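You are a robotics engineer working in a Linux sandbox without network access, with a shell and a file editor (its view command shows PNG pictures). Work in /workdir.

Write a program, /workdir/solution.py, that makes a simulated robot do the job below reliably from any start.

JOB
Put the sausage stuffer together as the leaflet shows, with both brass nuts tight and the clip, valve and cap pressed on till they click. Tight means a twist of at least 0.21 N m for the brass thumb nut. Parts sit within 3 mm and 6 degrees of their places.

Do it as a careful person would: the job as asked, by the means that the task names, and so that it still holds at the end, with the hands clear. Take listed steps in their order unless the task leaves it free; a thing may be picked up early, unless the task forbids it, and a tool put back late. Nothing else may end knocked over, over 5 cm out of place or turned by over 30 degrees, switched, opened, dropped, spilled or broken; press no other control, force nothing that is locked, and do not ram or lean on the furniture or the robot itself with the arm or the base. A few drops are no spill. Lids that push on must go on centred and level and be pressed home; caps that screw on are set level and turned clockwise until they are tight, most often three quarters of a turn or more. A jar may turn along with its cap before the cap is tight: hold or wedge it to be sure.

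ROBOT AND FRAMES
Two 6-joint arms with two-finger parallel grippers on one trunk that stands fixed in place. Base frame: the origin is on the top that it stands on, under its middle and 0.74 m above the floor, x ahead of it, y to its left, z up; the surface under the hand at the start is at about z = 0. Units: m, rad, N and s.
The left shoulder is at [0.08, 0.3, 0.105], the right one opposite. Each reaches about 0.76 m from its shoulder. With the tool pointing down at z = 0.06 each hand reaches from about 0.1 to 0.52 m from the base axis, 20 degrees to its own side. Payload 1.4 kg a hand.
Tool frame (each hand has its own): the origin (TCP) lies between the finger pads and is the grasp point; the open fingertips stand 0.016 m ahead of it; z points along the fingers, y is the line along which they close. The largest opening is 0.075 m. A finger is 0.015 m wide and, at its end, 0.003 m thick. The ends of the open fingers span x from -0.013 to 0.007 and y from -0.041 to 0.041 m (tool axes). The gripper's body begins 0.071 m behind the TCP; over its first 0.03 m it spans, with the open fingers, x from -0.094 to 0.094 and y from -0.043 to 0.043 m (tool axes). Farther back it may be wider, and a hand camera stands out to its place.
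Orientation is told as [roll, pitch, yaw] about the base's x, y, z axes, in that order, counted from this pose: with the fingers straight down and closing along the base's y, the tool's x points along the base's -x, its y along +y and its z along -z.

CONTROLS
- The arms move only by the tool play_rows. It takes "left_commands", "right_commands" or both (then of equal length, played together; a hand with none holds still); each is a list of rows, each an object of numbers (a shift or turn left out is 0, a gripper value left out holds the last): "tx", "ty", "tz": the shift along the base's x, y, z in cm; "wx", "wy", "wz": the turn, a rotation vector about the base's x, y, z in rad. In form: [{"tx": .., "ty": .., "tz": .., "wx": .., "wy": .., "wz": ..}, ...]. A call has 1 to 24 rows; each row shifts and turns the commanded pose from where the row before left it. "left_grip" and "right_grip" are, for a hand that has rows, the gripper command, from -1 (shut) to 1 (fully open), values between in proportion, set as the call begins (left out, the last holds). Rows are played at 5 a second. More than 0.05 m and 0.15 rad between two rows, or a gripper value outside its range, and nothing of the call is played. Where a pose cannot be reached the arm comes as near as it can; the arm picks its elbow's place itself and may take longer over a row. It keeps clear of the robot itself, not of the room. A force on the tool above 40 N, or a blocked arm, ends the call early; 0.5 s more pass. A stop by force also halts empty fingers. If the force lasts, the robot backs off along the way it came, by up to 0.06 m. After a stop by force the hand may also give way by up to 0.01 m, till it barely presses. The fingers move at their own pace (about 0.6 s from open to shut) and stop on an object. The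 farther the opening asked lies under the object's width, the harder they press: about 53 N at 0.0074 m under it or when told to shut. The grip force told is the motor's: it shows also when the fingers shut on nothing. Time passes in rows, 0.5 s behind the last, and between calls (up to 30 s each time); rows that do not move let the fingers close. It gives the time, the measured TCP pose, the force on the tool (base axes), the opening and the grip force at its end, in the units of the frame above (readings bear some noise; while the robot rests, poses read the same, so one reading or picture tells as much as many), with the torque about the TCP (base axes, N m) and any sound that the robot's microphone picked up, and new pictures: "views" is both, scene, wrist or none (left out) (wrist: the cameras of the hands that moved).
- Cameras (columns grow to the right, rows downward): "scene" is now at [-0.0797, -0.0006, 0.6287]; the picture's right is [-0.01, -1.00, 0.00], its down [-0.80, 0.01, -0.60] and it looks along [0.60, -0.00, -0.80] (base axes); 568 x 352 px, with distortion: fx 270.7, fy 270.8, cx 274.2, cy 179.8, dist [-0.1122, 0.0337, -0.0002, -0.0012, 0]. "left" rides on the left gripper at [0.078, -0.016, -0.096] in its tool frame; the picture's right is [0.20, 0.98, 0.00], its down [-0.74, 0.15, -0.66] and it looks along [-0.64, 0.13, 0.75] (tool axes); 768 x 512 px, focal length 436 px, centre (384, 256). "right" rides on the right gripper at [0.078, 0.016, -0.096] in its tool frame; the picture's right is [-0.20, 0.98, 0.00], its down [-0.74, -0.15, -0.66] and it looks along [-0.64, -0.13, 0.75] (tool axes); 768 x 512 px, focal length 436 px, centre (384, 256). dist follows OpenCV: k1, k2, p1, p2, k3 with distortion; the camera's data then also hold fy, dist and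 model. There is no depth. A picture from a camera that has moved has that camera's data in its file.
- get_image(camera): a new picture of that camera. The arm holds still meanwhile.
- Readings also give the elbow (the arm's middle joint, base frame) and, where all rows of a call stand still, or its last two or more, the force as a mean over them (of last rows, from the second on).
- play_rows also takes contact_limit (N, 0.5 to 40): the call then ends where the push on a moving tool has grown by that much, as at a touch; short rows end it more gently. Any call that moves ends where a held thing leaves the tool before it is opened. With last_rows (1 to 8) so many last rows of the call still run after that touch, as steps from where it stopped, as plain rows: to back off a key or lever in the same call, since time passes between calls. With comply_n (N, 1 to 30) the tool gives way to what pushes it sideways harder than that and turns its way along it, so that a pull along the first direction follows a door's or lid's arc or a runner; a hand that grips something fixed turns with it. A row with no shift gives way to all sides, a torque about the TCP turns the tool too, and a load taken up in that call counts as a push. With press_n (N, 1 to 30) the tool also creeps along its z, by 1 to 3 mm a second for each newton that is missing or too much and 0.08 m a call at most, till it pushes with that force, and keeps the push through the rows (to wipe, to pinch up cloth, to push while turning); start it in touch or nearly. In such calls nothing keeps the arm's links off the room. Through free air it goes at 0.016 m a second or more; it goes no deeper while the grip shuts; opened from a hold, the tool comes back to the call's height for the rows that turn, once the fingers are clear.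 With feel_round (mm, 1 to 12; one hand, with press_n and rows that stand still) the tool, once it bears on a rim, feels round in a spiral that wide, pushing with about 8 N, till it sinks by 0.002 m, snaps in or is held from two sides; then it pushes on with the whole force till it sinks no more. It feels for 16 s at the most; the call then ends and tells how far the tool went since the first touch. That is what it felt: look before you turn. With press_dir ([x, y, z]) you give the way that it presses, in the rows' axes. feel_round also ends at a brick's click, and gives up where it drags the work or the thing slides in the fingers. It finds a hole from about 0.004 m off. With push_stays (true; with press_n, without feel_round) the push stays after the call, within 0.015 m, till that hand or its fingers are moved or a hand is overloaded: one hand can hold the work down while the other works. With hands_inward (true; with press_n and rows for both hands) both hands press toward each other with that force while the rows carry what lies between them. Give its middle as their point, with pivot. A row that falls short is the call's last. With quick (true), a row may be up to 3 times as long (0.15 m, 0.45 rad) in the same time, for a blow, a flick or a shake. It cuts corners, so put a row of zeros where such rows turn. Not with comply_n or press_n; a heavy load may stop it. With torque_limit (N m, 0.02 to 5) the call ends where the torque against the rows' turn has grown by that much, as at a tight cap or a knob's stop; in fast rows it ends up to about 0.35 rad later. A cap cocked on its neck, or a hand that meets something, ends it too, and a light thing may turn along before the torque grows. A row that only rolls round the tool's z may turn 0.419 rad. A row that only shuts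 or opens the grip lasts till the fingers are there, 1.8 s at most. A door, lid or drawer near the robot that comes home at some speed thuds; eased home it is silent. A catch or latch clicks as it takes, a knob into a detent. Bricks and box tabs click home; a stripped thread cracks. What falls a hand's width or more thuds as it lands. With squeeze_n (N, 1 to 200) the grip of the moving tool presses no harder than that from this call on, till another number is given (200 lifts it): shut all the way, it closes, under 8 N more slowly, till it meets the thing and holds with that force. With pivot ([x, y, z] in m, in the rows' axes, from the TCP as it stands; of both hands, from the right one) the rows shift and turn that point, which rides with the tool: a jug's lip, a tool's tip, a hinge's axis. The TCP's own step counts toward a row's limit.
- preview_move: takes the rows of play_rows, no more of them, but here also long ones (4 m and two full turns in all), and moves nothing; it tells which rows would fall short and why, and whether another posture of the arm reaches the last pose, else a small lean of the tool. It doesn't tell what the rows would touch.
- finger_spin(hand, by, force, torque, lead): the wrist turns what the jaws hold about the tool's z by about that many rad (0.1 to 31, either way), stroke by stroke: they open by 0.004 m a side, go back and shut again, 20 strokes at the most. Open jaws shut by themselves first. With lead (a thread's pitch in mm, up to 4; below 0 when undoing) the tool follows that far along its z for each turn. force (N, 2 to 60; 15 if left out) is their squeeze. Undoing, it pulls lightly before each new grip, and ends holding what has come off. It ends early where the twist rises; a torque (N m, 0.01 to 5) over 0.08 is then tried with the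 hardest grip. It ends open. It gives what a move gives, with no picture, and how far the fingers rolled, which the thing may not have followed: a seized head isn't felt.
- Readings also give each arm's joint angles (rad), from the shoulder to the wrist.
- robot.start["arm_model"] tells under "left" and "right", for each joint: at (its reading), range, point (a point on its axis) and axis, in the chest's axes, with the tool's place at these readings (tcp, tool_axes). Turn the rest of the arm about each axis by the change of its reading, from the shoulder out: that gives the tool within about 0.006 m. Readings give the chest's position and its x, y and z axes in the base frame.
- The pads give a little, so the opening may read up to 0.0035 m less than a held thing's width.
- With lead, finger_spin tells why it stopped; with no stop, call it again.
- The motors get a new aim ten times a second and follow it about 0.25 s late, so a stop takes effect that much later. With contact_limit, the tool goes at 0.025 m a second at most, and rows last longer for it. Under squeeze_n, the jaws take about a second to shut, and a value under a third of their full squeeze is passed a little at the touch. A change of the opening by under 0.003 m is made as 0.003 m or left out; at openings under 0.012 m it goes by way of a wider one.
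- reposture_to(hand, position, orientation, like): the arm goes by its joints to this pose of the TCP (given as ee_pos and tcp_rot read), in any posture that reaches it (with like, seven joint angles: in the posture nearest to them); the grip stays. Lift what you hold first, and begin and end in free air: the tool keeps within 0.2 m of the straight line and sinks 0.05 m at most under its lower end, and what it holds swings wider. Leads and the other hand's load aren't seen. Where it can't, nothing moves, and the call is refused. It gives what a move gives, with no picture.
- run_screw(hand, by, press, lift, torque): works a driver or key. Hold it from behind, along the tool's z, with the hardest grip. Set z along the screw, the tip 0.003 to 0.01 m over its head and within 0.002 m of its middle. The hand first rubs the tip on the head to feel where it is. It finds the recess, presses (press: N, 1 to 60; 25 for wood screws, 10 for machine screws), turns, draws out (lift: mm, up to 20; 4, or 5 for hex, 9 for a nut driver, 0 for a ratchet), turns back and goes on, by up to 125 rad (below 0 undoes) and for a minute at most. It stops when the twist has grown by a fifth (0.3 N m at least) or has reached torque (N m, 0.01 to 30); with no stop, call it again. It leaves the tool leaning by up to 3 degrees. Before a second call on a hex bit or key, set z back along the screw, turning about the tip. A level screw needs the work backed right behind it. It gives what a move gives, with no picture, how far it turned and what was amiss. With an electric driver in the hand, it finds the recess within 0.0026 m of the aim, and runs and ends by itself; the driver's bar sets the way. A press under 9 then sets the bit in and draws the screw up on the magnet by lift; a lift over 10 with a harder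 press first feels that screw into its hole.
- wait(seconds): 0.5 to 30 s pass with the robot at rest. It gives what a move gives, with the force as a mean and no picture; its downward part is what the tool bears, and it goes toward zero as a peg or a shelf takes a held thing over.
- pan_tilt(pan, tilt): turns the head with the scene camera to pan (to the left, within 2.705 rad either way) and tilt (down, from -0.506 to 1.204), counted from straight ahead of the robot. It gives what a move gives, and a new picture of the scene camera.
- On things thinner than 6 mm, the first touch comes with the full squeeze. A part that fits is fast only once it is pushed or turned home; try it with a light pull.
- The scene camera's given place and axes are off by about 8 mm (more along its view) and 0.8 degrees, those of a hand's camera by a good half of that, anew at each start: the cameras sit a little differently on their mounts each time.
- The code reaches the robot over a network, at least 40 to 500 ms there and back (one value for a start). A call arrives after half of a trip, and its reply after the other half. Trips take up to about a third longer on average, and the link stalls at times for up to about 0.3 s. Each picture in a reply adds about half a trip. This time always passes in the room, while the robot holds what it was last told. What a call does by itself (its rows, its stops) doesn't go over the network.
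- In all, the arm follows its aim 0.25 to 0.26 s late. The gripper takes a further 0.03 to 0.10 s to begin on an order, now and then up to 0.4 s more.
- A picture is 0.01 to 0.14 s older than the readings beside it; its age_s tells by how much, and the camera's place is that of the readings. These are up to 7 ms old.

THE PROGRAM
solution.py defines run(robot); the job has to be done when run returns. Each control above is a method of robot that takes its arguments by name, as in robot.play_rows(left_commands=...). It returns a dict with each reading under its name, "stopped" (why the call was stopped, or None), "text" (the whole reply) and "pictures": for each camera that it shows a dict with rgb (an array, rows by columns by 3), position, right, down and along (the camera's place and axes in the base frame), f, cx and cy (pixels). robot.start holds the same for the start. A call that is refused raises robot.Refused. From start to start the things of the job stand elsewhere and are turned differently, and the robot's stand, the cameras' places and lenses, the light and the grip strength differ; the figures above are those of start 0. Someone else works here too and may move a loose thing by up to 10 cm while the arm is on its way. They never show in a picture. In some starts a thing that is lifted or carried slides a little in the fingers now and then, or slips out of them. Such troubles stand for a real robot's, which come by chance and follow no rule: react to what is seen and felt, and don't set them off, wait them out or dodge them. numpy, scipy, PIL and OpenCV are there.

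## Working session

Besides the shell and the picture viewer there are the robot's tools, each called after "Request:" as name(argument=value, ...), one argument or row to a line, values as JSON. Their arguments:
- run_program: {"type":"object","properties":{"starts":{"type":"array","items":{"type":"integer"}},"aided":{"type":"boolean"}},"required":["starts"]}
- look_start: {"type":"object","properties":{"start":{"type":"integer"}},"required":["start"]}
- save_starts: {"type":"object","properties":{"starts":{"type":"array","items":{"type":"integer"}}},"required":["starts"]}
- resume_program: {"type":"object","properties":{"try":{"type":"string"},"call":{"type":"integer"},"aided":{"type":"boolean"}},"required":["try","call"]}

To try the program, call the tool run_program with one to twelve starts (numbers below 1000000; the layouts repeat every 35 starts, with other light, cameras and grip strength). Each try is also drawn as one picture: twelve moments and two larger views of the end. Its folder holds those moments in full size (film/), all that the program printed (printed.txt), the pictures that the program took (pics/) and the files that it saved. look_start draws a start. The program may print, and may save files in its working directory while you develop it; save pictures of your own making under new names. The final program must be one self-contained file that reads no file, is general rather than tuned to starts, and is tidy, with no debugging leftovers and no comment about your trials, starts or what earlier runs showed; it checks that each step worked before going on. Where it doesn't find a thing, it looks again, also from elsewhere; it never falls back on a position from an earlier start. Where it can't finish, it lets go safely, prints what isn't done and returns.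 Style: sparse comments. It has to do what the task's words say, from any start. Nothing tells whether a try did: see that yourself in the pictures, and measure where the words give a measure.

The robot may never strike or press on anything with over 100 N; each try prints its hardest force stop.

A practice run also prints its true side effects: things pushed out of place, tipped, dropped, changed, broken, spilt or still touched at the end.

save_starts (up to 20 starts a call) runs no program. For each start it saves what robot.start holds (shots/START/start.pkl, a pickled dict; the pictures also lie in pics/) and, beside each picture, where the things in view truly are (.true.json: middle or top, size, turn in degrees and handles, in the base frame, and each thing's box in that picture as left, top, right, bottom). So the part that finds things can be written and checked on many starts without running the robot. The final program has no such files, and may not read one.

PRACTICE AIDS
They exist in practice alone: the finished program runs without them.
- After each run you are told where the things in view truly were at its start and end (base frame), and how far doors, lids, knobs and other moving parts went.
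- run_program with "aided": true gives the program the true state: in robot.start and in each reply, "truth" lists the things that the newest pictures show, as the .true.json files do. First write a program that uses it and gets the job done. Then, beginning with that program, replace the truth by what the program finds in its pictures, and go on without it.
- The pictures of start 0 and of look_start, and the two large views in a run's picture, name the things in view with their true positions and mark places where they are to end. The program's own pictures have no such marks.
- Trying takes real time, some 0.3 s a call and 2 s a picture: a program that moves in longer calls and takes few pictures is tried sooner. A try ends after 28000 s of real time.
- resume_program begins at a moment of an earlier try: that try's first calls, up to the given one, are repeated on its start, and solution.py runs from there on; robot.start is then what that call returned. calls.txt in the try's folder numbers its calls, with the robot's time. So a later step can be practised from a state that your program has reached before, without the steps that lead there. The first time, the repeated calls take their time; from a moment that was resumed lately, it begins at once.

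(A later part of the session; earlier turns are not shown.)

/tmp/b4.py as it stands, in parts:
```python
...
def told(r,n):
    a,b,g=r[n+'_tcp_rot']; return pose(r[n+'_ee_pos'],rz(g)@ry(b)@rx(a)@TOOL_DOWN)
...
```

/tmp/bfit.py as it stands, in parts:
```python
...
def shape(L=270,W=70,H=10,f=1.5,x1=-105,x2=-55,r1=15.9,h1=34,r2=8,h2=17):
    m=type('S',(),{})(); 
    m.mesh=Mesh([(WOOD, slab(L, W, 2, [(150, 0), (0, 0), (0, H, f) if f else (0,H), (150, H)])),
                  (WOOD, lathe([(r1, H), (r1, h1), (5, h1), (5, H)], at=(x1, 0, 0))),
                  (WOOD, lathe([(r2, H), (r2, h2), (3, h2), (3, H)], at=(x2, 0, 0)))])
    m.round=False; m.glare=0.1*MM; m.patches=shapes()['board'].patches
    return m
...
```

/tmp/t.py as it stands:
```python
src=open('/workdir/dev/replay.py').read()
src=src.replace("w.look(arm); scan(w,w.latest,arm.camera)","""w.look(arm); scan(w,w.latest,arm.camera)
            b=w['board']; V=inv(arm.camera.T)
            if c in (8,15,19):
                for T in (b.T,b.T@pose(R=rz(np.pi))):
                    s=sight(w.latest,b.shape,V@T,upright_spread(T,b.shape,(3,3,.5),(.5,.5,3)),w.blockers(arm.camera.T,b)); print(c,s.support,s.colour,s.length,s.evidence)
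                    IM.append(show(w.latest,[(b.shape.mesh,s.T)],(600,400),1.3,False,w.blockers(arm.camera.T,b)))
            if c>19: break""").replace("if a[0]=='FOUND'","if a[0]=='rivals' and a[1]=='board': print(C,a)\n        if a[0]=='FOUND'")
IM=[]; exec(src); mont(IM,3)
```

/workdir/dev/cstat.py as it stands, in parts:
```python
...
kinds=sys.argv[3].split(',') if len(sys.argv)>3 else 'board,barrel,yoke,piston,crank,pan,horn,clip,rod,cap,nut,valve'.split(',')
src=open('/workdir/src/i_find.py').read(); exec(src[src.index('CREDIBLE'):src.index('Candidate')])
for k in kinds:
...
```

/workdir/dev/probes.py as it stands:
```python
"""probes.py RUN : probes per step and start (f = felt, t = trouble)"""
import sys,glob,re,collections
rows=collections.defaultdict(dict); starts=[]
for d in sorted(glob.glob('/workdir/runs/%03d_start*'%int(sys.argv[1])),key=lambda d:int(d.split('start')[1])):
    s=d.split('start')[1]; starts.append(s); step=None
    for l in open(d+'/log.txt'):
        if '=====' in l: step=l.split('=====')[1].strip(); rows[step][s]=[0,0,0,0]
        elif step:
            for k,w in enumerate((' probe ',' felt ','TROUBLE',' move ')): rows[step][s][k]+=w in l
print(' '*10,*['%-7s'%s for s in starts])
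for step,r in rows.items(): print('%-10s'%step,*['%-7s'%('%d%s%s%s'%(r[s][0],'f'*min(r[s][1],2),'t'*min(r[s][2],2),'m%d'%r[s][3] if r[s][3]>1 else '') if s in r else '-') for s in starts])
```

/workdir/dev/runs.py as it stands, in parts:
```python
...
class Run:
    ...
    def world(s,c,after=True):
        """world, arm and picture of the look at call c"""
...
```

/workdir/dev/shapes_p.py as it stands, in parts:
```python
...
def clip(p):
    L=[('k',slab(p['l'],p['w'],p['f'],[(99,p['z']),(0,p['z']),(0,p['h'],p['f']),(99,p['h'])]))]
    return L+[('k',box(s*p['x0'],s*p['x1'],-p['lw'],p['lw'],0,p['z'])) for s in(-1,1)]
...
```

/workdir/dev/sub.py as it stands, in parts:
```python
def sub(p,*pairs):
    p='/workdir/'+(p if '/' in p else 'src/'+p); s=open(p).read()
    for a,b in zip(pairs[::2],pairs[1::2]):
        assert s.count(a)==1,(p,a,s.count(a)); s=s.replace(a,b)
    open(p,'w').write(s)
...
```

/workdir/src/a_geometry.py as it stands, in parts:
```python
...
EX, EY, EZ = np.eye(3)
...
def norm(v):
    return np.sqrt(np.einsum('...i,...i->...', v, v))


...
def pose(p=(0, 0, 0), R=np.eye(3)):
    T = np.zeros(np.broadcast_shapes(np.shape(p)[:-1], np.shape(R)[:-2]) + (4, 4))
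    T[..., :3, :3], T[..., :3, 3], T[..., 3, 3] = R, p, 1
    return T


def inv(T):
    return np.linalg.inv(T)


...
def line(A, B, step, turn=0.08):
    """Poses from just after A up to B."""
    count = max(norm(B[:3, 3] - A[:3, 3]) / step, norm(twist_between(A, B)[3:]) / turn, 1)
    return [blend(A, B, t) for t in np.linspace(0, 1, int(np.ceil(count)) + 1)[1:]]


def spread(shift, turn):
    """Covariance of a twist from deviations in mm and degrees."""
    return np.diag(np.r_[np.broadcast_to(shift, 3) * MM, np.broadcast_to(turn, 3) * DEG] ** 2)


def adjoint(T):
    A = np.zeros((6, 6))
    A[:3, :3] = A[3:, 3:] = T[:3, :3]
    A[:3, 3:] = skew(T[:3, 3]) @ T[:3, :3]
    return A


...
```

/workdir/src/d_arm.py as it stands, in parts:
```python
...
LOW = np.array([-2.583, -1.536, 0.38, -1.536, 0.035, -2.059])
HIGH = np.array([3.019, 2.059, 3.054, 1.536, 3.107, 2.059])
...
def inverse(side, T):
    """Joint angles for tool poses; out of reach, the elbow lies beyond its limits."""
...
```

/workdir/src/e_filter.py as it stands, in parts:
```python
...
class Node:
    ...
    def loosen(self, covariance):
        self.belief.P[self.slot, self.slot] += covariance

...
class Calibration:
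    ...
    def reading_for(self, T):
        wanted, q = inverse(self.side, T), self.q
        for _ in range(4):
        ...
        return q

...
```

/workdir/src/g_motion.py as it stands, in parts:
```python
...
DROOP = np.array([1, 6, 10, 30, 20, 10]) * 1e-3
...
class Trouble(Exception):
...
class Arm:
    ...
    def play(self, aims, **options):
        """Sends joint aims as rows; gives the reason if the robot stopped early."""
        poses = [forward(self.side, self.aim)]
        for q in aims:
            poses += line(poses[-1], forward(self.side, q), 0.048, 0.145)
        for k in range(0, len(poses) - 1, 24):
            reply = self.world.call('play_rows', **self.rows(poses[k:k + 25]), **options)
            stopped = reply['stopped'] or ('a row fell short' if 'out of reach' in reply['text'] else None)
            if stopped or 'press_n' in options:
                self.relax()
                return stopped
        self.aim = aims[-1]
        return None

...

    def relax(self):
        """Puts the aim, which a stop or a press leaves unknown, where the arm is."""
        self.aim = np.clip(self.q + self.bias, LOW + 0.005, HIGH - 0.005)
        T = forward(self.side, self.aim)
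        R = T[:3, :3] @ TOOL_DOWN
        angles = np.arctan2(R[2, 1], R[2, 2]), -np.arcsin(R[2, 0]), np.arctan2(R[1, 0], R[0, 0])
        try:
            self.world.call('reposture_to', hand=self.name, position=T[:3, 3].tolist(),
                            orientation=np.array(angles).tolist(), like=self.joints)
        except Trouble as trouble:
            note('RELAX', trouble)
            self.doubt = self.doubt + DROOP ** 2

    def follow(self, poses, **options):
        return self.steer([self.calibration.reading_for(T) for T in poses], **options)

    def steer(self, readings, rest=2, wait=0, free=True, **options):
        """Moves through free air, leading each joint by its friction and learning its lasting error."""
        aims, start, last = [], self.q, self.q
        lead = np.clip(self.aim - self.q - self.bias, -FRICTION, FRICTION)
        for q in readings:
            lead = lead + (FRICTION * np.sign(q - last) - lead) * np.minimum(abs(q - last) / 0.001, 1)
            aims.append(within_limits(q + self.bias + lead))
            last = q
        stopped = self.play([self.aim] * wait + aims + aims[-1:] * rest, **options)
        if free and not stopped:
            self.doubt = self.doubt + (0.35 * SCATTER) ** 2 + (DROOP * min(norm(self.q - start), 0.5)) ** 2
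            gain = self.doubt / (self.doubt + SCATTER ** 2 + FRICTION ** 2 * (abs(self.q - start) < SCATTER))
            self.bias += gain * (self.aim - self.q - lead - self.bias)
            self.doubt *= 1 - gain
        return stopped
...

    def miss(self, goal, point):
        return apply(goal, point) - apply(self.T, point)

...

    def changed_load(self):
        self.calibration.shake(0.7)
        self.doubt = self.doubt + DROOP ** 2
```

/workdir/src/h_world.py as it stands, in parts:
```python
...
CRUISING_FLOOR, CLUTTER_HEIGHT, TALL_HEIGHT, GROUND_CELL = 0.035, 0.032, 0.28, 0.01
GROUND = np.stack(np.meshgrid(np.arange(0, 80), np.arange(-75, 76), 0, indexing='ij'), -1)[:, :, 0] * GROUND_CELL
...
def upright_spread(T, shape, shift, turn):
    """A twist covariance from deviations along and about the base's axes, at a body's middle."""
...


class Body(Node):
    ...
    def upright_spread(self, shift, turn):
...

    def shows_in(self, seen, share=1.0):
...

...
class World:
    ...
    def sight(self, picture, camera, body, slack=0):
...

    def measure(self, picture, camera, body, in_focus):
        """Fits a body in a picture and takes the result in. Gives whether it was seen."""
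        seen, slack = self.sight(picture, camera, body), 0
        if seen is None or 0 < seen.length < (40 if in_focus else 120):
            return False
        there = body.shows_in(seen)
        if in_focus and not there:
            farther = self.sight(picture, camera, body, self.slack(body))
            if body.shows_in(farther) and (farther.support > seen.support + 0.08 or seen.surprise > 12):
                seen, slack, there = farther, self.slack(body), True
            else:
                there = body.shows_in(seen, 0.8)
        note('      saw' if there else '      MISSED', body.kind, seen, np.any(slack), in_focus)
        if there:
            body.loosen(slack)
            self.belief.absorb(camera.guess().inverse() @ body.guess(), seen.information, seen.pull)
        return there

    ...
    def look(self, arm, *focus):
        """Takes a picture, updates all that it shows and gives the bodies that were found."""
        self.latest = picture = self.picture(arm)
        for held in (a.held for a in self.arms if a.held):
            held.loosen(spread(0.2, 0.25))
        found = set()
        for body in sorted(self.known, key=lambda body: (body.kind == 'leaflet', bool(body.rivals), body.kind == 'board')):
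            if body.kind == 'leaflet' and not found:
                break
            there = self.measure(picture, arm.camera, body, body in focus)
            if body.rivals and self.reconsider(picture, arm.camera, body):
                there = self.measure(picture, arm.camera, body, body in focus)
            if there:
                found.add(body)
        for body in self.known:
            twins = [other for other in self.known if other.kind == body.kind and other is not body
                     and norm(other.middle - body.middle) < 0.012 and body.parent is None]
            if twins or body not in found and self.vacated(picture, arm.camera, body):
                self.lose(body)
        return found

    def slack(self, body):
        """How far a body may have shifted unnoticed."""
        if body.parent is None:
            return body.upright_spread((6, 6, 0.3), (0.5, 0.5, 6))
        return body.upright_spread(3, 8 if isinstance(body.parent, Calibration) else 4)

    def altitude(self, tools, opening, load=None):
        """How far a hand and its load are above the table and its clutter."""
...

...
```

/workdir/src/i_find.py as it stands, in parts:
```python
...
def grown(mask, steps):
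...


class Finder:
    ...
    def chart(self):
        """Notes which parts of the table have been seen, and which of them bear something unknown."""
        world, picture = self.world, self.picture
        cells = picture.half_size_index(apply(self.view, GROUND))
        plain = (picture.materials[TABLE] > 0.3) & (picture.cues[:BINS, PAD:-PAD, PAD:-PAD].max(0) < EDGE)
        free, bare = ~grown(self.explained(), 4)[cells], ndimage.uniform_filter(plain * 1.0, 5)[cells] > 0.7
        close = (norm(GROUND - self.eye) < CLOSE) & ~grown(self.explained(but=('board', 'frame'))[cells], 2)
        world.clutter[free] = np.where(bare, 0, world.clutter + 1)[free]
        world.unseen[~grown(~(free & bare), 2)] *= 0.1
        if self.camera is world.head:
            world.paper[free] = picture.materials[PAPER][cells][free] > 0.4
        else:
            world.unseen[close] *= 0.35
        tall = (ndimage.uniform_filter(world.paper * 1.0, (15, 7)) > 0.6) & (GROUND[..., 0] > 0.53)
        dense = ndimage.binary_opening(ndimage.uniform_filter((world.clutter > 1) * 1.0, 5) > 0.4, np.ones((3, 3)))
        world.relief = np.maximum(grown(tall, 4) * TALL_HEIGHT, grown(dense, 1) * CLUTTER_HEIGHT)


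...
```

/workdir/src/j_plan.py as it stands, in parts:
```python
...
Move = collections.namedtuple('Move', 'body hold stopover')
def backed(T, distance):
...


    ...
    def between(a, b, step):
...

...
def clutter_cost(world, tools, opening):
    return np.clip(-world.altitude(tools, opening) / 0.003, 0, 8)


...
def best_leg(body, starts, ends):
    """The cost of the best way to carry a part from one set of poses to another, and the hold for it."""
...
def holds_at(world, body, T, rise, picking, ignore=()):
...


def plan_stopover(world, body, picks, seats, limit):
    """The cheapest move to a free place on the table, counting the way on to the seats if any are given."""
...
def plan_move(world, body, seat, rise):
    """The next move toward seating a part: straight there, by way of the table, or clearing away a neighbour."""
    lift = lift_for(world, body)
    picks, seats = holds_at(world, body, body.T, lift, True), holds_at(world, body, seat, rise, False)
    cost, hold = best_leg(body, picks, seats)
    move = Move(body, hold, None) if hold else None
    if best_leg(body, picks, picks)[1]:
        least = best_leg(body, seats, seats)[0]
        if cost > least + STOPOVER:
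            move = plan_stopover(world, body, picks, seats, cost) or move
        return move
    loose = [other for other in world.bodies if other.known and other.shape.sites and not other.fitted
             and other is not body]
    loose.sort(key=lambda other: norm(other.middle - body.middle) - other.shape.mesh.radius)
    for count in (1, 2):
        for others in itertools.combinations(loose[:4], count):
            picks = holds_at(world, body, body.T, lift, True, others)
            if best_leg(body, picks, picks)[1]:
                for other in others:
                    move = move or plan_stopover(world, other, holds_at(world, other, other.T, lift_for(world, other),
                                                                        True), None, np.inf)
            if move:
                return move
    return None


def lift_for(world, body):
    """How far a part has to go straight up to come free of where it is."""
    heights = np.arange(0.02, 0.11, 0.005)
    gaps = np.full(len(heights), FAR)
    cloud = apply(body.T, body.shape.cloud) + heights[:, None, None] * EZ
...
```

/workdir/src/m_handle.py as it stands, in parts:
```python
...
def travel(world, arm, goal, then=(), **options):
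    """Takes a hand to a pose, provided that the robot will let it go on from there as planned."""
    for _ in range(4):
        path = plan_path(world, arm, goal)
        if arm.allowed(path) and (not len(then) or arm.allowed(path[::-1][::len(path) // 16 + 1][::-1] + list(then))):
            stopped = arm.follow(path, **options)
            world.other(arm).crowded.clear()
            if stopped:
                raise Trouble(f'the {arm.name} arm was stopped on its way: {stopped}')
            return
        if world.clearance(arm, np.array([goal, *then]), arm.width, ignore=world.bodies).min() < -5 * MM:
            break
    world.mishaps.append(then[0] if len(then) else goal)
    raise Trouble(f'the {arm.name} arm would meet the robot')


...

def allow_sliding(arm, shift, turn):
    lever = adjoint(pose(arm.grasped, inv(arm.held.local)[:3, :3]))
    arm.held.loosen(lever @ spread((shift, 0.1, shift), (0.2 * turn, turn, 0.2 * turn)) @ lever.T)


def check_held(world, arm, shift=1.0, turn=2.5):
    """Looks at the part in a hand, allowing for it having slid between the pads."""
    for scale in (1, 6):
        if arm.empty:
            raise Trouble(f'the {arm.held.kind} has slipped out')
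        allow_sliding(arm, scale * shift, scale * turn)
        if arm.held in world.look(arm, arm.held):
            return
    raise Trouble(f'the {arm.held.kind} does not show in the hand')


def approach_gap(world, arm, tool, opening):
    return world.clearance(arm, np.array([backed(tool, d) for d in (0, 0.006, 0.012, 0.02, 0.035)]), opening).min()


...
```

```bash
cd /workdir; cat src/b_shapes.py
```

```text
# ---------------------------------------------------------------- parts

RED, STEEL, MEAT, WHITE, BLUE, BRASS, BLACK, WOOD, PAPER, TABLE, HOLE = range(11)
FRONT = rx(np.pi / 2)
UPRIGHT, ON_SIDE, UPSIDE_DOWN = np.eye(3), rx(np.pi / 2), rx(np.pi)
ALL_ROUND = rz(np.arange(24) * 15 * DEG)
HALF_TURN = rz(np.array([0, np.pi]))
VENT = np.array([24.4, 0, 18])

# Where to pinch a part (mm): the middle, the closing axis, the width, and half the faces' length and height
Site = collections.namedtuple('Site', 'centre axis width half_length half_height cost', defaults=[0])


class Shape:
    """A part's looks and bulk, the turns that leave it alike, how it can lie and where it can be pinched."""

    def __init__(self, lofts, alike=(UPRIGHT,), rests=(UPRIGHT,), sites=(), lean=180, glare=0.1, key=None):
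        self.mesh, self.glare = Mesh(lofts), glare * MM
        self.alike, self.round, self.sites, self.lean = pose(R=np.array(alike)), len(alike) > 4, sites, lean
        self.rests = [pose(-(self.mesh.vertices @ R[2]).min() * EZ, R) for R in rests]
        self.cell = np.clip(self.mesh.radius / 30, 2.5 * MM, 6 * MM)
        skin = self.mesh.surface(self.cell / 2.5)[0]
        self.tree, self.corner = cKDTree(skin), skin.min(0) - 0.08
        empty = np.ones(np.ceil((skin.max(0) + 0.08 - self.corner) / self.cell).astype(int), bool)
        empty[tuple(((skin - self.corner) / self.cell).astype(int).T)] = False
        self.field = (ndimage.distance_transform_edt(empty) * self.cell).astype(np.float32)
        self.cloud = self.mesh.surface(np.clip(self.mesh.radius / 10, 3 * MM, 8 * MM))[0]
        self.corners = np.array(list(itertools.product(*zip(skin.min(0), skin.max(0)))))
        self.patches = self.mesh.surface(self.mesh.radius / 12)
        self.key, point = key or (lofts[0][0], self.patches[0][self.patches[2] == lofts[0][0]].mean(0) / MM)
        self.key_point = np.multiply(point, MM)

    def angle_between(self, A, B):
        """How far two poses are turned from each other, short of the turns that leave the part alike."""
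        traces = np.einsum('nij,ij->n', self.alike[:, :3, :3], A[:3, :3].T @ B[:3, :3])
        return np.arccos(np.clip(A[:3, 2] @ B[:3, 2] if self.round else (traces.max() - 1) / 2, -1, 1))

    def distance(self, points):
        cells = np.clip(((points - self.corner) / self.cell).astype(int), 0, np.array(self.field.shape) - 1)
        d = self.field[cells[..., 0], cells[..., 1], cells[..., 2]]
        near = d < 2.1 * self.cell
        d[near] = self.tree.query(points[near])[0]
        return d


def frame_shape():
    ring = [[(r * np.cos(a), r * np.sin(a), z) for r, z in ((39.7, 14), (39.7, 25.8), (46, 25.8), (46, 14))]
            for a in np.linspace(-54.6, 234.6, 56) * DEG]
    rim = [[(x * (37.1 + out), y * (26.3 + out) - 115, z) for x, y in ((1, -1), (1, 1), (-1, 1), (-1, -1))]
           for out, z in ((3.3, 14), (3.3, 17.2), (0, 17.2), (0, 14))]
    post = [(12, 14), (12, 17.8), (9, 20.1), (9, 144), (3.7, 144), (3.7, 170), (2.5, 171.3), (0, 171.3)]
    lofts = [(RED, slab(179.7, 209.6, 4.1, [(120, 1.4), (0, 1.4, 4.2), (0, 14, 4.2), (120, 14)], at=(0, -45, 0))),
             (RED, np.array(ring)), (RED, np.array(rim))]
    for s in (-1, 1):
        lofts += [(RED, box(s * 23.5, s * 29.8, -51.7, -34.3, 14, 27.4)), (STEEL, lathe(post, at=(s * 70, 0, 0)))]
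    return Shape(lofts, glare=0.3)


def barrel_shape():
    lofts = [(MEAT, lathe([(37.3, 95), (37.3, 71), (0, 71)], n=72)),
             (STEEL, lathe([(0, 0), (39.5, 0), (39.5, 95), (37.3, 95)], n=72)),
             (STEEL, box(-22, 22, -45.4, -33, 3.5, 41)), (STEEL, box(-22, 22, -53.4, -45.4, 3.5, 6.5))]
    for s in (-1, 1):
        lofts += [(STEEL, box(s * 18, s * 22.1, -53.4, -45.4, 6.5, 41)),
                  (STEEL, box(s * 13.5, s * 18, -53.4, -50.6, 6.5, 39))]
    return Shape(lofts, sites=[Site(R @ (38.4, 0, 85), R @ EX, 2.2, 1, 10) for R in ALL_ROUND],
                 lean=40, glare=0.4, key=(MEAT, (0, 0, 95)))


def horn_shape():
    flange = prism([(16.9 * x, 16.9 * y, 4.5) for x, y in ((1, -1), (1, 1), (-1, 1), (-1, -1))], 0, 4, R=FRONT)
    tube = lathe([(12.6, 4), (8.05, 32.5), (6.6, 86), (5.4, 86), (5.4, 60)], R=FRONT)
    return Shape([(WHITE, flange), (WHITE, tube)], ry(np.arange(4) * np.pi / 2), (rx(7.2 * DEG), rx(-np.pi / 2)),
                 [Site((0, -24, 0), EX, 21, 8, 0, 0.4), Site((0, -44, 0), EX, 16, 10, 0)])


def clip_shape():
    lofts = [(BLACK, slab(52, 14.6, 1.9, [(99, 8.9), (0, 8.9), (0, 17.7, 1.9), (99, 17.7)]))]
    lofts += [(BLACK, box(s * 22.7, s * 26, -7.15, 7.15, 0, 8.9)) for s in (-1, 1)]
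    return Shape(lofts, HALF_TURN, (UPRIGHT, ON_SIDE, UPSIDE_DOWN), [Site((0, 0, 9), EX, 52, 6, 8)])


def piston_shape():
    return Shape([(WHITE, lathe([(0, 0), (36, 0, 1.5), (36, 6)], n=64)), (BLUE, lathe([(36, 6), (36, 11)], n=64)),
                  (WHITE, lathe([(36, 11), (36, 18, 1), (11, 18)], n=64)),
                  (WHITE, lathe([(11, 18), (11, 36), (4.9, 36), (4.9, 18)])),
                  (HOLE, lathe([(3.05, 0), (3.05, -18)], at=VENT, n=20))],
                 sites=[Site((0, 0, 28), R @ EX, 22, 0, 8) for R in ALL_ROUND[:12]], lean=50)


def yoke_shape():
    lofts = [(RED, box(-86, 86, -15.9, 15.9, 0.3, 9.7)), (RED, box(-19.8, 33.8, -21.9, 21.9, 10, 45)),
             (STEEL, lathe([(9, 22), (9, 43.9), (0, 43.9)], at=(16, 0, 28.2), R=FRONT)),
             (STEEL, box(11.4, 20.6, -67.9, -43.9, 23.6, 32.8))]
    lofts += [(HOLE, lathe([(r, z), (r, 0)], at=(x, 0, 0), n=24))
              for x, r, z in ((-70, 4.9, 9.7), (70, 4.9, 9.7), (0, 6.5, 45))]
    return Shape(lofts, lean=60, sites=[Site((7, -3, 33), EX, 53.6, 10, 12), Site((-5, 0, 35), EY, 43.8, 10, 10, 0.4)])


def crank_shape():
    socket = [[(5.2 * x, y, 5.2 * z) for x, z in ((1, -1), (1, 1), (-1, 1), (-1, -1))] for y in (0, -22)]
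    grip = [(0, 19.8), (5.4, 19.8), (10.3, 27.2), (10.3, 60.6), (5.85, 65), (0, 65)]
    return Shape([(STEEL, lathe([(0, 0), (11, 0), (11, 22), (0, 22)], R=FRONT)), (HOLE, np.array(socket)),
                  (STEEL, box(8, 77.7, -19.8, -15.7, -6.4, 6.4)), (BLACK, lathe(grip, at=(70, 0, 0), R=FRONT))],
                 rests=(UPRIGHT, ry(np.pi)), glare=0.4, key=(BLACK, (70, -43, 0)),
                 sites=[Site((33, -17.7, 0), EY, 4.2, 12, 6.4), Site((70, -43, 0), EX, 20.6, 14, 0, 2)])


def rod_shape():
    profile = [(0, 0), (4.5, 0), (4.5, 21), (5.8, 24), (5.8, 115), (6, 116), (6, 129, 1), (0, 129)]
    return Shape([(STEEL, lathe(profile, n=20))], ALL_ROUND, (ON_SIDE,), [Site((0, 0, 120), EX, 12, 0, 8)], glare=0.4)


def board_shape():
    return Shape([(WOOD, slab(269.6, 67.3, 2, [(150, 0), (0, 0), (0, 10, 1.5), (150, 10)])),
                  (WOOD, lathe([(15.9, 10), (15.9, 34), (5, 34), (5, 10)], at=(-105, 0, 0))),
                  (WOOD, lathe([(8, 10), (8, 17), (3, 17), (3, 10)], at=(-52.5, 0, 0)))], key=(WOOD, (0, 0, 10)))


@functools.lru_cache()
def shapes():
    lying = (UPRIGHT, ON_SIDE, UPSIDE_DOWN)
    pan = [(99, 0), (0, 0, 1.5), (0, 10), (0.25, 13.7), (1.9, 13.7), (2, 2, 1.5), (99, 2)]
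    valve = [(0, -4.8), (2.2, -4.8), (2.75, -3.8), (2.75, 0), (7, 0), (7, 15.6, 1.9), (0, 15.6)]
    nut = [(3.9, 0), (11, 0), (11, 5.1), (13.6, 5.1), (13.6, 15.6), (11.8, 18), (3.9, 18), (3.9, 0)]
    cap = [(6, 0), (11, 0), (11, 21.1, 6.9), (0, 21.1)]
    sheet = slab(420, 297, 1, [(250, -2), (0, -2), (0, 0), (250, 0)], at=rx(63 * DEG) @ (0, 148.5, 0), R=rx(63 * DEG))
    return dict(
        frame=frame_shape(), barrel=barrel_shape(), horn=horn_shape(), clip=clip_shape(), piston=piston_shape(),
        yoke=yoke_shape(), crank=crank_shape(), rod=rod_shape(), board=board_shape(),
        leaflet=Shape([(PAPER, sheet)], glare=3),
        pan=Shape([(STEEL, slab(72, 50, 4.7, pan))], HALF_TURN, lean=60, glare=0.8,
                  sites=[Site((0, 0, 8), EY, 50, 12, 6), Site((34.8, 0, 8), EX, 2.4, 8, 6, 1),
                         Site((0, 23.8, 8), EY, 2.4, 12, 6, 1), Site((-34.8, 0, 8), EX, 2.4, 8, 6, 1),
                         Site((0, -23.8, 8), EY, 2.4, 12, 6, 1)]),
        valve=Shape([(BLUE, lathe(valve, n=24))], ALL_ROUND, lying[1:], [Site((0, 0, 7.5), EX, 14, 0, 7)]),
        nut=Shape([(BRASS, lathe(nut))], ALL_ROUND, lying, [Site((0, 0, 10.4), EX, 27.4, 0, 5.3)], glare=0.25),
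        cap=Shape([(BLACK, lathe(cap))], ALL_ROUND, lying, [Site((0, 0, 8.5), EX, 22, 0, 8.5)]))
```

```bash
cd /workdir; python3 dev/t.py 29 | cut -c1-700; python3 dev/probes.py 29; sed -n 1,75p src/d_arm.py
```

```text
0 | horn:#195 horn did not come up: stopped in row 6; #195 LOST horn; clip:#344 clip does not show in hand; #344 a pose is out of reach || pan 2.3mm 0°
1 | cap:#937 fingers did not get round cap || barrel 2.7mm 2°, horn 1.4mm 7°, piston 2.6mm 8°, yoke 2.5mm 1°, rod 2.7mm 0°, crank 1.7mm 5°t, valve 4.0mm 0°, cap 2.7mm 0°
2 | drip pan:#151 LOST clip; #160 LOST horn || horn 2.2mm 1°t, yoke 2.3mm 0°, crank 1.8mm 5°t, valve 2.4mm 0°
3 | horn:#226 left arm would meet robot; clip:#283 right arm would meet robot || barrel 2.5mm 1°
4 | horn:#280 a pose is out of reach || barrel 3.8mm 2°t
5 |  || horn 2.8mm 1°t, piston 2.0mm 6°, yoke 2.3mm 0°, crank 2.2mm 5°t, valve 3.2mm 0°
6 | barrel:#188 barrel is not where it was; #188 LOST barrel; valve:#421 fingers did not get round valve; yoke:#525 yoke does not show in hand; #542 left arm was stopped on its way: stopp; #542 LOST yoke; first nut:#633 rod does not show in hand; #643 rod is not where it was; #643 LOST rod; #655 LOST board; crank:#1245 something is in way of crank; #1253 at 42 N; #1257 something is in way of crank || barrel 2.3mm 1°, horn 2.3mm 1°t, piston 1.5mm 9°, crank 1.9mm 5°t, valve 4.5mm 0°
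7 | valve:#358 there is no way to take valve || horn 0.2mm 7°
8 | barrel:#167 barrel has slipped out; #167 LOST barrel; horn:#225 something is in way of horn; #231 horn does not show in hand; valve:#453 something is in way of valve; #462 at 47 N; #466 something is in way of valve; cap:#1068 fingers did not get round cap || barrel 2.2mm 2°, crank 2.1mm 5°t, valve 2.5mm 0°, horn 2.8mm 1°t
9 | barrel:#219 barrel does not go in; #239 LOST barrel; rod:#1191 a pose is out of reach || horn 1.0mm 7°, piston 2.2mm 0°, valve 2.3mm 0°
10 | drip pan:#63 LOST pan; #63 pan is not where it was; #63 LOST pan || barrel 2.3mm 2°, horn 2.2mm 1°t, piston 1.7mm 6°, valve 2.8mm 0°, crank 1.9mm 5°t, nut 13.8mm 1°t
11 | horn:#200 left arm would meet robot; clip:#261 LOST clip; #261 clip is not where it was; #261 LOST clip; rod:#794 fingers did not get round rod || horn 2.2mm 1°t, yoke 2.3mm 0°, crank 1.8mm 5°t
           0       1       2       3       4       5       6       7       8       9       10      11     
drip pan   3f      2       1       1       3       1       1       2       3       2       1tm2    3      
barrel     1       2       2       5f      2       1       1tm2    1       0t      7fftm2  2       1      
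horn       6fftm3  5       3fm3    1ttm4   6ftt    1       1       2       1ttm4   1       1       2tm2   
clip       0tt     1       1m2     0ttm6   -       2       1       1       3f      9ffm3   3       1tm2   
piston     -       2       1       -       -       1       1m2     1m2     1       2       1       1      
valve      -       1       3m2     -       -       3fm2    2tm3    0tt     3ttm3   3m2     2m2     1m2    
yoke       -       1m2     1       -       -       1       3ttm3   -       1m2     2       2       1      
first nut  -       3fm2    1       -       -       3f      1ttm3   -       3       1       1m2     2      
second nut -       1       1       -       -       2       2       -       3f      1       2       3      
rod        -       2       1       -       -       1       5m3     -       2       4ttm7   3f      2tm2   
cap        -       1tm2    1m2     -       -       1       1       -       2tm3    -       1       1      
crank      -       1       1m2     -       -       1m2     3ttm3   -       1m2     -       1       1m2    


# ---------------------------------------------------------------- the arms' geometry

LOW = np.array([-2.583, -1.536, 0.38, -1.536, 0.035, -2.059])
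HIGH = np.array([3.019, 2.059, 3.054, 1.536, 3.107, 2.059])
STRETCH = np.array([0, 0, 0.1, 0, 0, 0])
LINKS = np.array([[0.02, 0, 0], [0, 0, 0.264], [-0.06, 0, 0.245], [0, 0, 0.0741], [0, 0, 0], [0.044, 0, 0.1662]])
FULL_OPENING = 0.075
# Cross-sections of a finger: z, back and front x, inner and outer offset from the pad (mm)
FINGER = np.array([(-59, -65.8, 8.9, 2.3, 24.6), (-13.8, -27.4, 8.1, 0, 6.4), (11.5, -9.7, 7.6, 0, 2.2),
                   (14, -3.1, 7.1, -0.5, 1.8)])


def shoulder(side):
    return np.array([0.06, 0.3 * side, 0.105])


def chain(side, q):
    """The joints' points (the last is the TCP), their axes and the tool's pose."""
    turns = (rz(-side * q[..., 0]), ry(q[..., 1]), ry(q[..., 2]), ry(q[..., 3]),
             rx(-side * (q[..., 4] - np.pi / 2)), rz(-side * q[..., 5]))
    R, points, axes = np.eye(3), [shoulder(side) + 0 * q[..., :1]], []
    for turn, link, axis in zip(turns, LINKS, (-side * EZ, EY, EY, EY, -side * EX, -side * EZ)):
        R = R @ turn
        axes.append(R @ axis)
        points.append(points[-1] + R @ link)
    return np.stack(points, -2), np.stack(axes, -2), pose(points[-1], R)


def forward(side, q):
    return chain(side, q)[2]


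def inverse(side, T):
    """Joint angles for tool poses; out of reach, the elbow lies beyond its limits."""
    w = T[..., :3, 3] - T[..., :3, :3] @ LINKS[5] - shoulder(side)
    heading = np.arctan2(w[..., 1], w[..., 0])
    M = rz(-heading) @ T[..., :3, :3]
    pitch = np.arctan2(M[..., 0, 2], M[..., 2, 2]) % (2 * np.pi)
    u = norm(w[..., :2]) - LINKS[0, 0] - LINKS[3, 2] * np.sin(pitch)
    v = w[..., 2] - LINKS[3, 2] * np.cos(pitch)
    upper, fore = norm(LINKS[1:3])
    cosine = (u * u + v * v - upper ** 2 - fore ** 2) / (2 * upper * fore)
    bend = np.arccos(np.clip(cosine, -1, 1)) - np.sqrt(2 * np.maximum(cosine - 1, 0))
    lift = np.arctan2(u, v) - np.arctan2(fore * np.sin(bend), upper + fore * cosine)
    elbow = bend + np.arctan2(-LINKS[2, 0], LINKS[2, 2])
    return np.stack([-side * heading, lift, elbow, pitch - lift - elbow,
                     np.pi / 2 + side * np.arcsin(np.clip(M[..., 1, 2], -1, 1)),
                     -side * np.arctan2(M[..., 1, 0], M[..., 1, 1])], -1)


def gravity_torques(points, axes):
    middles = (points[1:6] + points[2:7]) / 2
    moments = np.cross(middles[None] - points[:6, None], -9.81 * EZ) * np.array([1.47, 0.98, 0.47, 0.4, 0.6])[:, None]
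    return (np.einsum('jkc,jc->jk', moments, axes) * np.triu(np.ones((6, 5)), -1)).sum(1)


def finger_lofts(opening, sections=FINGER):
    lofts = []
    for s in (-1, 1):
        pad = opening / MM / 2
        rings = [[(front, s * (pad + inner), z), (front, s * (pad + outer), z),
                  (back, s * (pad + 0.4 * inner + 0.6 * outer), z), (back, s * (pad + inner), z)][::s]
                 for z, back, front, inner, outer in sections]
        lofts.append((BLACK, np.array(rings + [[np.mean(rings[-1], 0)] * 4])))
    return lofts


HAND_BODY = [(BLACK, box(-70, 10, -62, 62, -77, -54)), (BLACK, box(-94, -15, -43, 43, -101, -71)),
             (BLACK, lathe([(0, -200), (32, -200), (32, -77), (0, -77)], at=(-44, 0, 0), n=12))]


@functools.lru_cache(200)
def hand_mesh(opening_mm):
```

```bash
cd /workdir; cp -r src /tmp/src_029; cat > /tmp/e1.py <<'EOF'
import sys; sys.path.insert(0,'dev')
from sub import *
sub('src/g_motion.py',
'''    def relax(self):
        """Puts the aim, which a stop or a press leaves unknown, where the arm is."""
        self.aim = np.clip(self.q + self.bias, LOW + 0.005, HIGH - 0.005)
''','''    def command(self, aim):
        """Sets the aim outright; rows only add to what the robot was last told."""
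        self.aim = np.clip(aim, LOW + 0.005, HIGH - 0.005)
''',
'''            self.doubt = self.doubt + DROOP ** 2

    def follow(self, poses, **options):
        return self.steer([self.calibration.reading_for(T) for T in poses], **options)
''','''            self.doubt = self.doubt + DROOP ** 2

    def relax(self):
        """Puts the aim, which a stop leaves unknown, where the arm is."""
        self.command(self.q + self.bias)

    def follow(self, poses, **options):
        return self.steer([self.calibration.reading_for(T) for T in poses], **options)

    def cruise(self, path, **options):
        """Follows a long way and sets the aim anew near its end, as the robot's sum of the rows drifts."""
        if len(path) > 6:
            start, stopped = self.q, self.follow(path[:-3], rest=0, free=False, **options)
            if stopped:
                return stopped
            self.command(self.aim)
            self.doubt, path = self.doubt + (DROOP * min(norm(self.q - start), 0.5)) ** 2, path[-3:]
        return self.follow(path, **options)
''',
'''            if stopped or 'press_n' in options:''','''            if stopped:''',
'''    def miss(self, goal, point):''','''    def retreat(self, goal, step=0.006, **options):
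        """Glides toward a pose as far as the joints allow."""
        way = line(self.T, goal, step)
        room = self.calibration.room(inverse(self.side, np.array(way)))
        count = np.argmax(np.r_[room < -0.03, True])
        return self.follow(way[:count], **options) if count else None

    def miss(self, goal, point):''',
'''    def changed_load(self):''','''    def sliding(self, shift, turn):
        """The covariance of the held part's twist if it slides and swings between the pads."""
        lever = adjoint(pose(self.grasped, inv(self.held.local)[:3, :3]))
        return lever @ spread((shift, 0.1, shift), (0.2 * turn, turn, 0.2 * turn)) @ lever.T

    def changed_load(self):''')

sub('src/h_world.py',
'''            farther = self.sight(picture, camera, body, self.slack(body))
            if body.shows_in(farther) and (farther.support > seen.support + 0.08 or seen.surprise > 12):
                seen, slack, there = farther, self.slack(body), True
            else:
''','''            for wider in self.slacks(body):
                farther = self.sight(picture, camera, body, wider)
                if body.shows_in(farther) and (farther.support > seen.support + 0.08 or seen.surprise > 12):
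                    seen, slack, there = farther, wider, True
                    break
            else:
''',
'''    def slack(self, body):
        """How far a body may have shifted unnoticed."""
        if body.parent is None:
            return body.upright_spread((6, 6, 0.3), (0.5, 0.5, 6))
        return body.upright_spread(3, 8 if isinstance(body.parent, Calibration) else 4)
''','''    def slacks(self, body):
        """How far a body may have shifted unnoticed, the likelier first."""
        for arm in self.arms:
            if body is arm.held:
                return [body.upright_spread(3, 8), body.upright_spread(1, 3) + arm.sliding(12, 20)]
        return [body.upright_spread(3, 4) if body.parent else body.upright_spread((6, 6, 0.3), (0.5, 0.5, 6))]
''',
'''            held.loosen(spread(0.2, 0.25))''','''            held.loosen(spread(0.2, (0.25, 0.25, 1.5 if held.kind == 'piston' else 0.25)))''')

sub('src/i_find.py',
'''        world.relief = np.maximum(grown(tall, 4) * TALL_HEIGHT, grown(dense, 1) * CLUTTER_HEIGHT)
''','''        cluttered = grown(dense, 1)
        for body in world.known:
            if body.shape.mesh.radius < 0.05:
                cluttered &= norm(GROUND - body.middle * (1, 1, 0)) > body.shape.mesh.radius + 0.012
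        world.relief = np.maximum(grown(tall, 4) * TALL_HEIGHT, cluttered * CLUTTER_HEIGHT)
''')

sub('src/j_plan.py',
'''    return np.clip(-world.altitude(tools, opening) / 0.003, 0, 8)''',
'''    return np.clip(-np.minimum(*(world.altitude(backed(tools, d), opening) for d in (0, 0.03))) / 0.003, 0, 8)''',
'''    loose.sort(key=lambda other: norm(other.middle - body.middle) - other.shape.mesh.radius)
    for count in (1, 2):
        for others in itertools.combinations(loose[:4], count):
            picks = holds_at(world, body, body.T, lift, True, others)
            if best_leg(body, picks, picks)[1]:
                for other in others:
                    move = move or plan_stopover(world, other, holds_at(world, other, other.T, lift_for(world, other),
                                                                        True), None, np.inf)
            if move:
                return move
    return None
''','''    loose.sort(key=lambda other: norm(other.middle - body.middle) - other.shape.mesh.radius)
    groups = [group for count in (1, 2) for group in itertools.combinations(loose[:4], count)]
    for group in sorted(groups, key=lambda group: world['rod'] in group):
        picks = holds_at(world, body, body.T, lift, True, group)
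        for other in group if best_leg(body, picks, picks)[1] else ():
            picks = holds_at(world, other, other.T, lift_for(world, other), True)
            move = plan_stopover(world, other, picks, None, np.inf)
            if move:
                return move
    return None


def plan_nudge(world, body, seat):
    """The move that takes a part which is part way in by a short way to its seat, if there is one."""
    hold = best_leg(body, holds_at(world, body, body.T, 0 * EZ, True), holds_at(world, body, seat, 0 * EZ, False))[1]
    return hold and Move(body, hold, None)
''')

sub('src/m_handle.py',
'''            stopped = arm.follow(path, **options)''','''            stopped = arm.cruise(path, **options)''')
between('src/m_handle.py','def allow_sliding(','def approach_gap(','''def check_held(world, arm, shift=1.0, turn=2.5):
    """Looks at the part in a hand, allowing for it having slid between the pads."""
    if arm.empty:
        raise Trouble(f'the {arm.held.kind} has slipped out')
    arm.held.loosen(arm.sliding(shift, turn))
    world.look(arm, arm.held)


''')
EOF
cat dev/sub.py; python3 /tmp/e1.py; grep -n "def check_held" -A12 src/m_handle.py; grep -n "def spread" -A6 src/a_geometry.py; grep -n "def line" -A10 src/a_geometry.py;  grep -n "def sight" -A45 src/f_vision.py
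```

```text
def sub(p,*pairs):
    p='/workdir/'+(p if '/' in p else 'src/'+p); s=open(p).read()
    for a,b in zip(pairs[::2],pairs[1::2]):
        assert s.count(a)==1,(p,a,s.count(a)); s=s.replace(a,b)
    open(p,'w').write(s)
def between(p,a,b,new):
    p='/workdir/'+(p if '/' in p else 'src/'+p); s=open(p).read(); i=s.index(a); j=s.index(b,i) if b else len(s)
    open(p,'w').write(s[:i]+new+s[j:])
72:def check_held(world, arm, shift=1.0, turn=2.5):
73-    """Looks at the part in a hand, allowing for it having slid between the pads."""
74-    if arm.empty:
75-        raise Trouble(f'the {arm.held.kind} has slipped out')
76-    arm.held.loosen(arm.sliding(shift, turn))
77-    world.look(arm, arm.held)
78-
79-
80-def approach_gap(world, arm, tool, opening):
81-    return world.clearance(arm, np.array([backed(tool, d) for d in (0, 0.006, 0.012, 0.02, 0.035)]), opening).min()
82-
83-
84-def best_opening(world, arm, tool, width):
106:def spread(shift, turn):
107-    """Covariance of a twist from deviations in mm and degrees."""
108-    return np.diag(np.r_[np.broadcast_to(shift, 3) * MM, np.broadcast_to(turn, 3) * DEG] ** 2)
109-
110-
111-def adjoint(T):
112-    A = np.zeros((6, 6))
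100:def line(A, B, step, turn=0.08):
101-    """Poses from just after A up to B."""
102-    count = max(norm(B[:3, 3] - A[:3, 3]) / step, norm(twist_between(A, B)[3:]) / turn, 1)
103-    return [blend(A, B, t) for t in np.linspace(0, 1, int(np.ceil(count)) + 1)[1:]]
104-
105-
106-def spread(shift, turn):
107-    """Covariance of a twist from deviations in mm and degrees."""
108-    return np.diag(np.r_[np.broadcast_to(shift, 3) * MM, np.broadcast_to(turn, 3) * DEG] ** 2)
109-
110-
270:def sight(picture, shape, prior, covariance, blockers):
271-    """Searches a picture for a body within the uncertainty of its pose; None if it is out of view."""
272-    template = Template(picture, shape, prior, blockers)
273-    if not template.usable:
274-        return None
275-    motion = picture.pixel_motion(prior, template.points)
276-    if shape.round:
277-        motion[..., 5] = 0
278-
279-    def blur(C):
280-        return np.sqrt(np.einsum('nij,jk,nik->n', motion, C, motion).mean())
281-
282-    starts, width = [prior], blur(covariance)
283-    if width > 2.5:
284-        shift = motion.mean(0)
285-        shift_covariance = shift @ covariance @ shift.T + np.eye(2)
286-        gain = covariance @ shift.T @ inv(shift_covariance)
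287-        rest = covariance - gain @ shift @ covariance
288-        reach = int(min(1.7 * np.sqrt(np.linalg.eigvalsh(shift_covariance)[1]) + 2, PAD - 5))
289-        shifts = 2.0 * np.stack(np.meshgrid(*[np.arange(-reach, reach + 1)] * 2), -1)
290-        penalty = 0.004 * np.einsum('yxi,ij,yxj->yx', shifts, inv(shift_covariance), shifts)
291-        rng, found, seeds, scale = np.random.default_rng(0), [], np.zeros((1, 6)), 1
292-        while not found or scale * blur(rest) > 1.5:
293-            draws = rng.multivariate_normal(np.zeros(6), rest, int(min(2 * blur(rest) ** 2 + 1, 80)), 'ignore')
294-            draws[0] = 0
295-            for draw in scale * draws + np.resize(seeds, draws.shape):
296-                draw[5] *= not shape.round
297-                scores = template.scores(picture, prior @ nudge(draw), reach) - penalty
298-                found.append((scores.max(), draw, gain @ shifts.reshape(-1, 2)[scores.argmax()]))
299-            found.sort(key=lambda item: -item[0])
300-            seeds, scale = np.array([draw for _, draw, _ in found[:5]]), scale / 2
301-        starts = [prior @ nudge(draw + twist) for _, draw, twist in found[:3]]
302-    reach = 10 if width > 12 else 6 if width > 1.2 else 0
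303-    best = max((Sighting(picture, shape, prior, covariance, blockers, start, reach) for start in starts),
304-               key=lambda seen: seen.merit)
305-    best.latitude = np.clip((width - 4) / 10, 0, 1)
306-    return best
```

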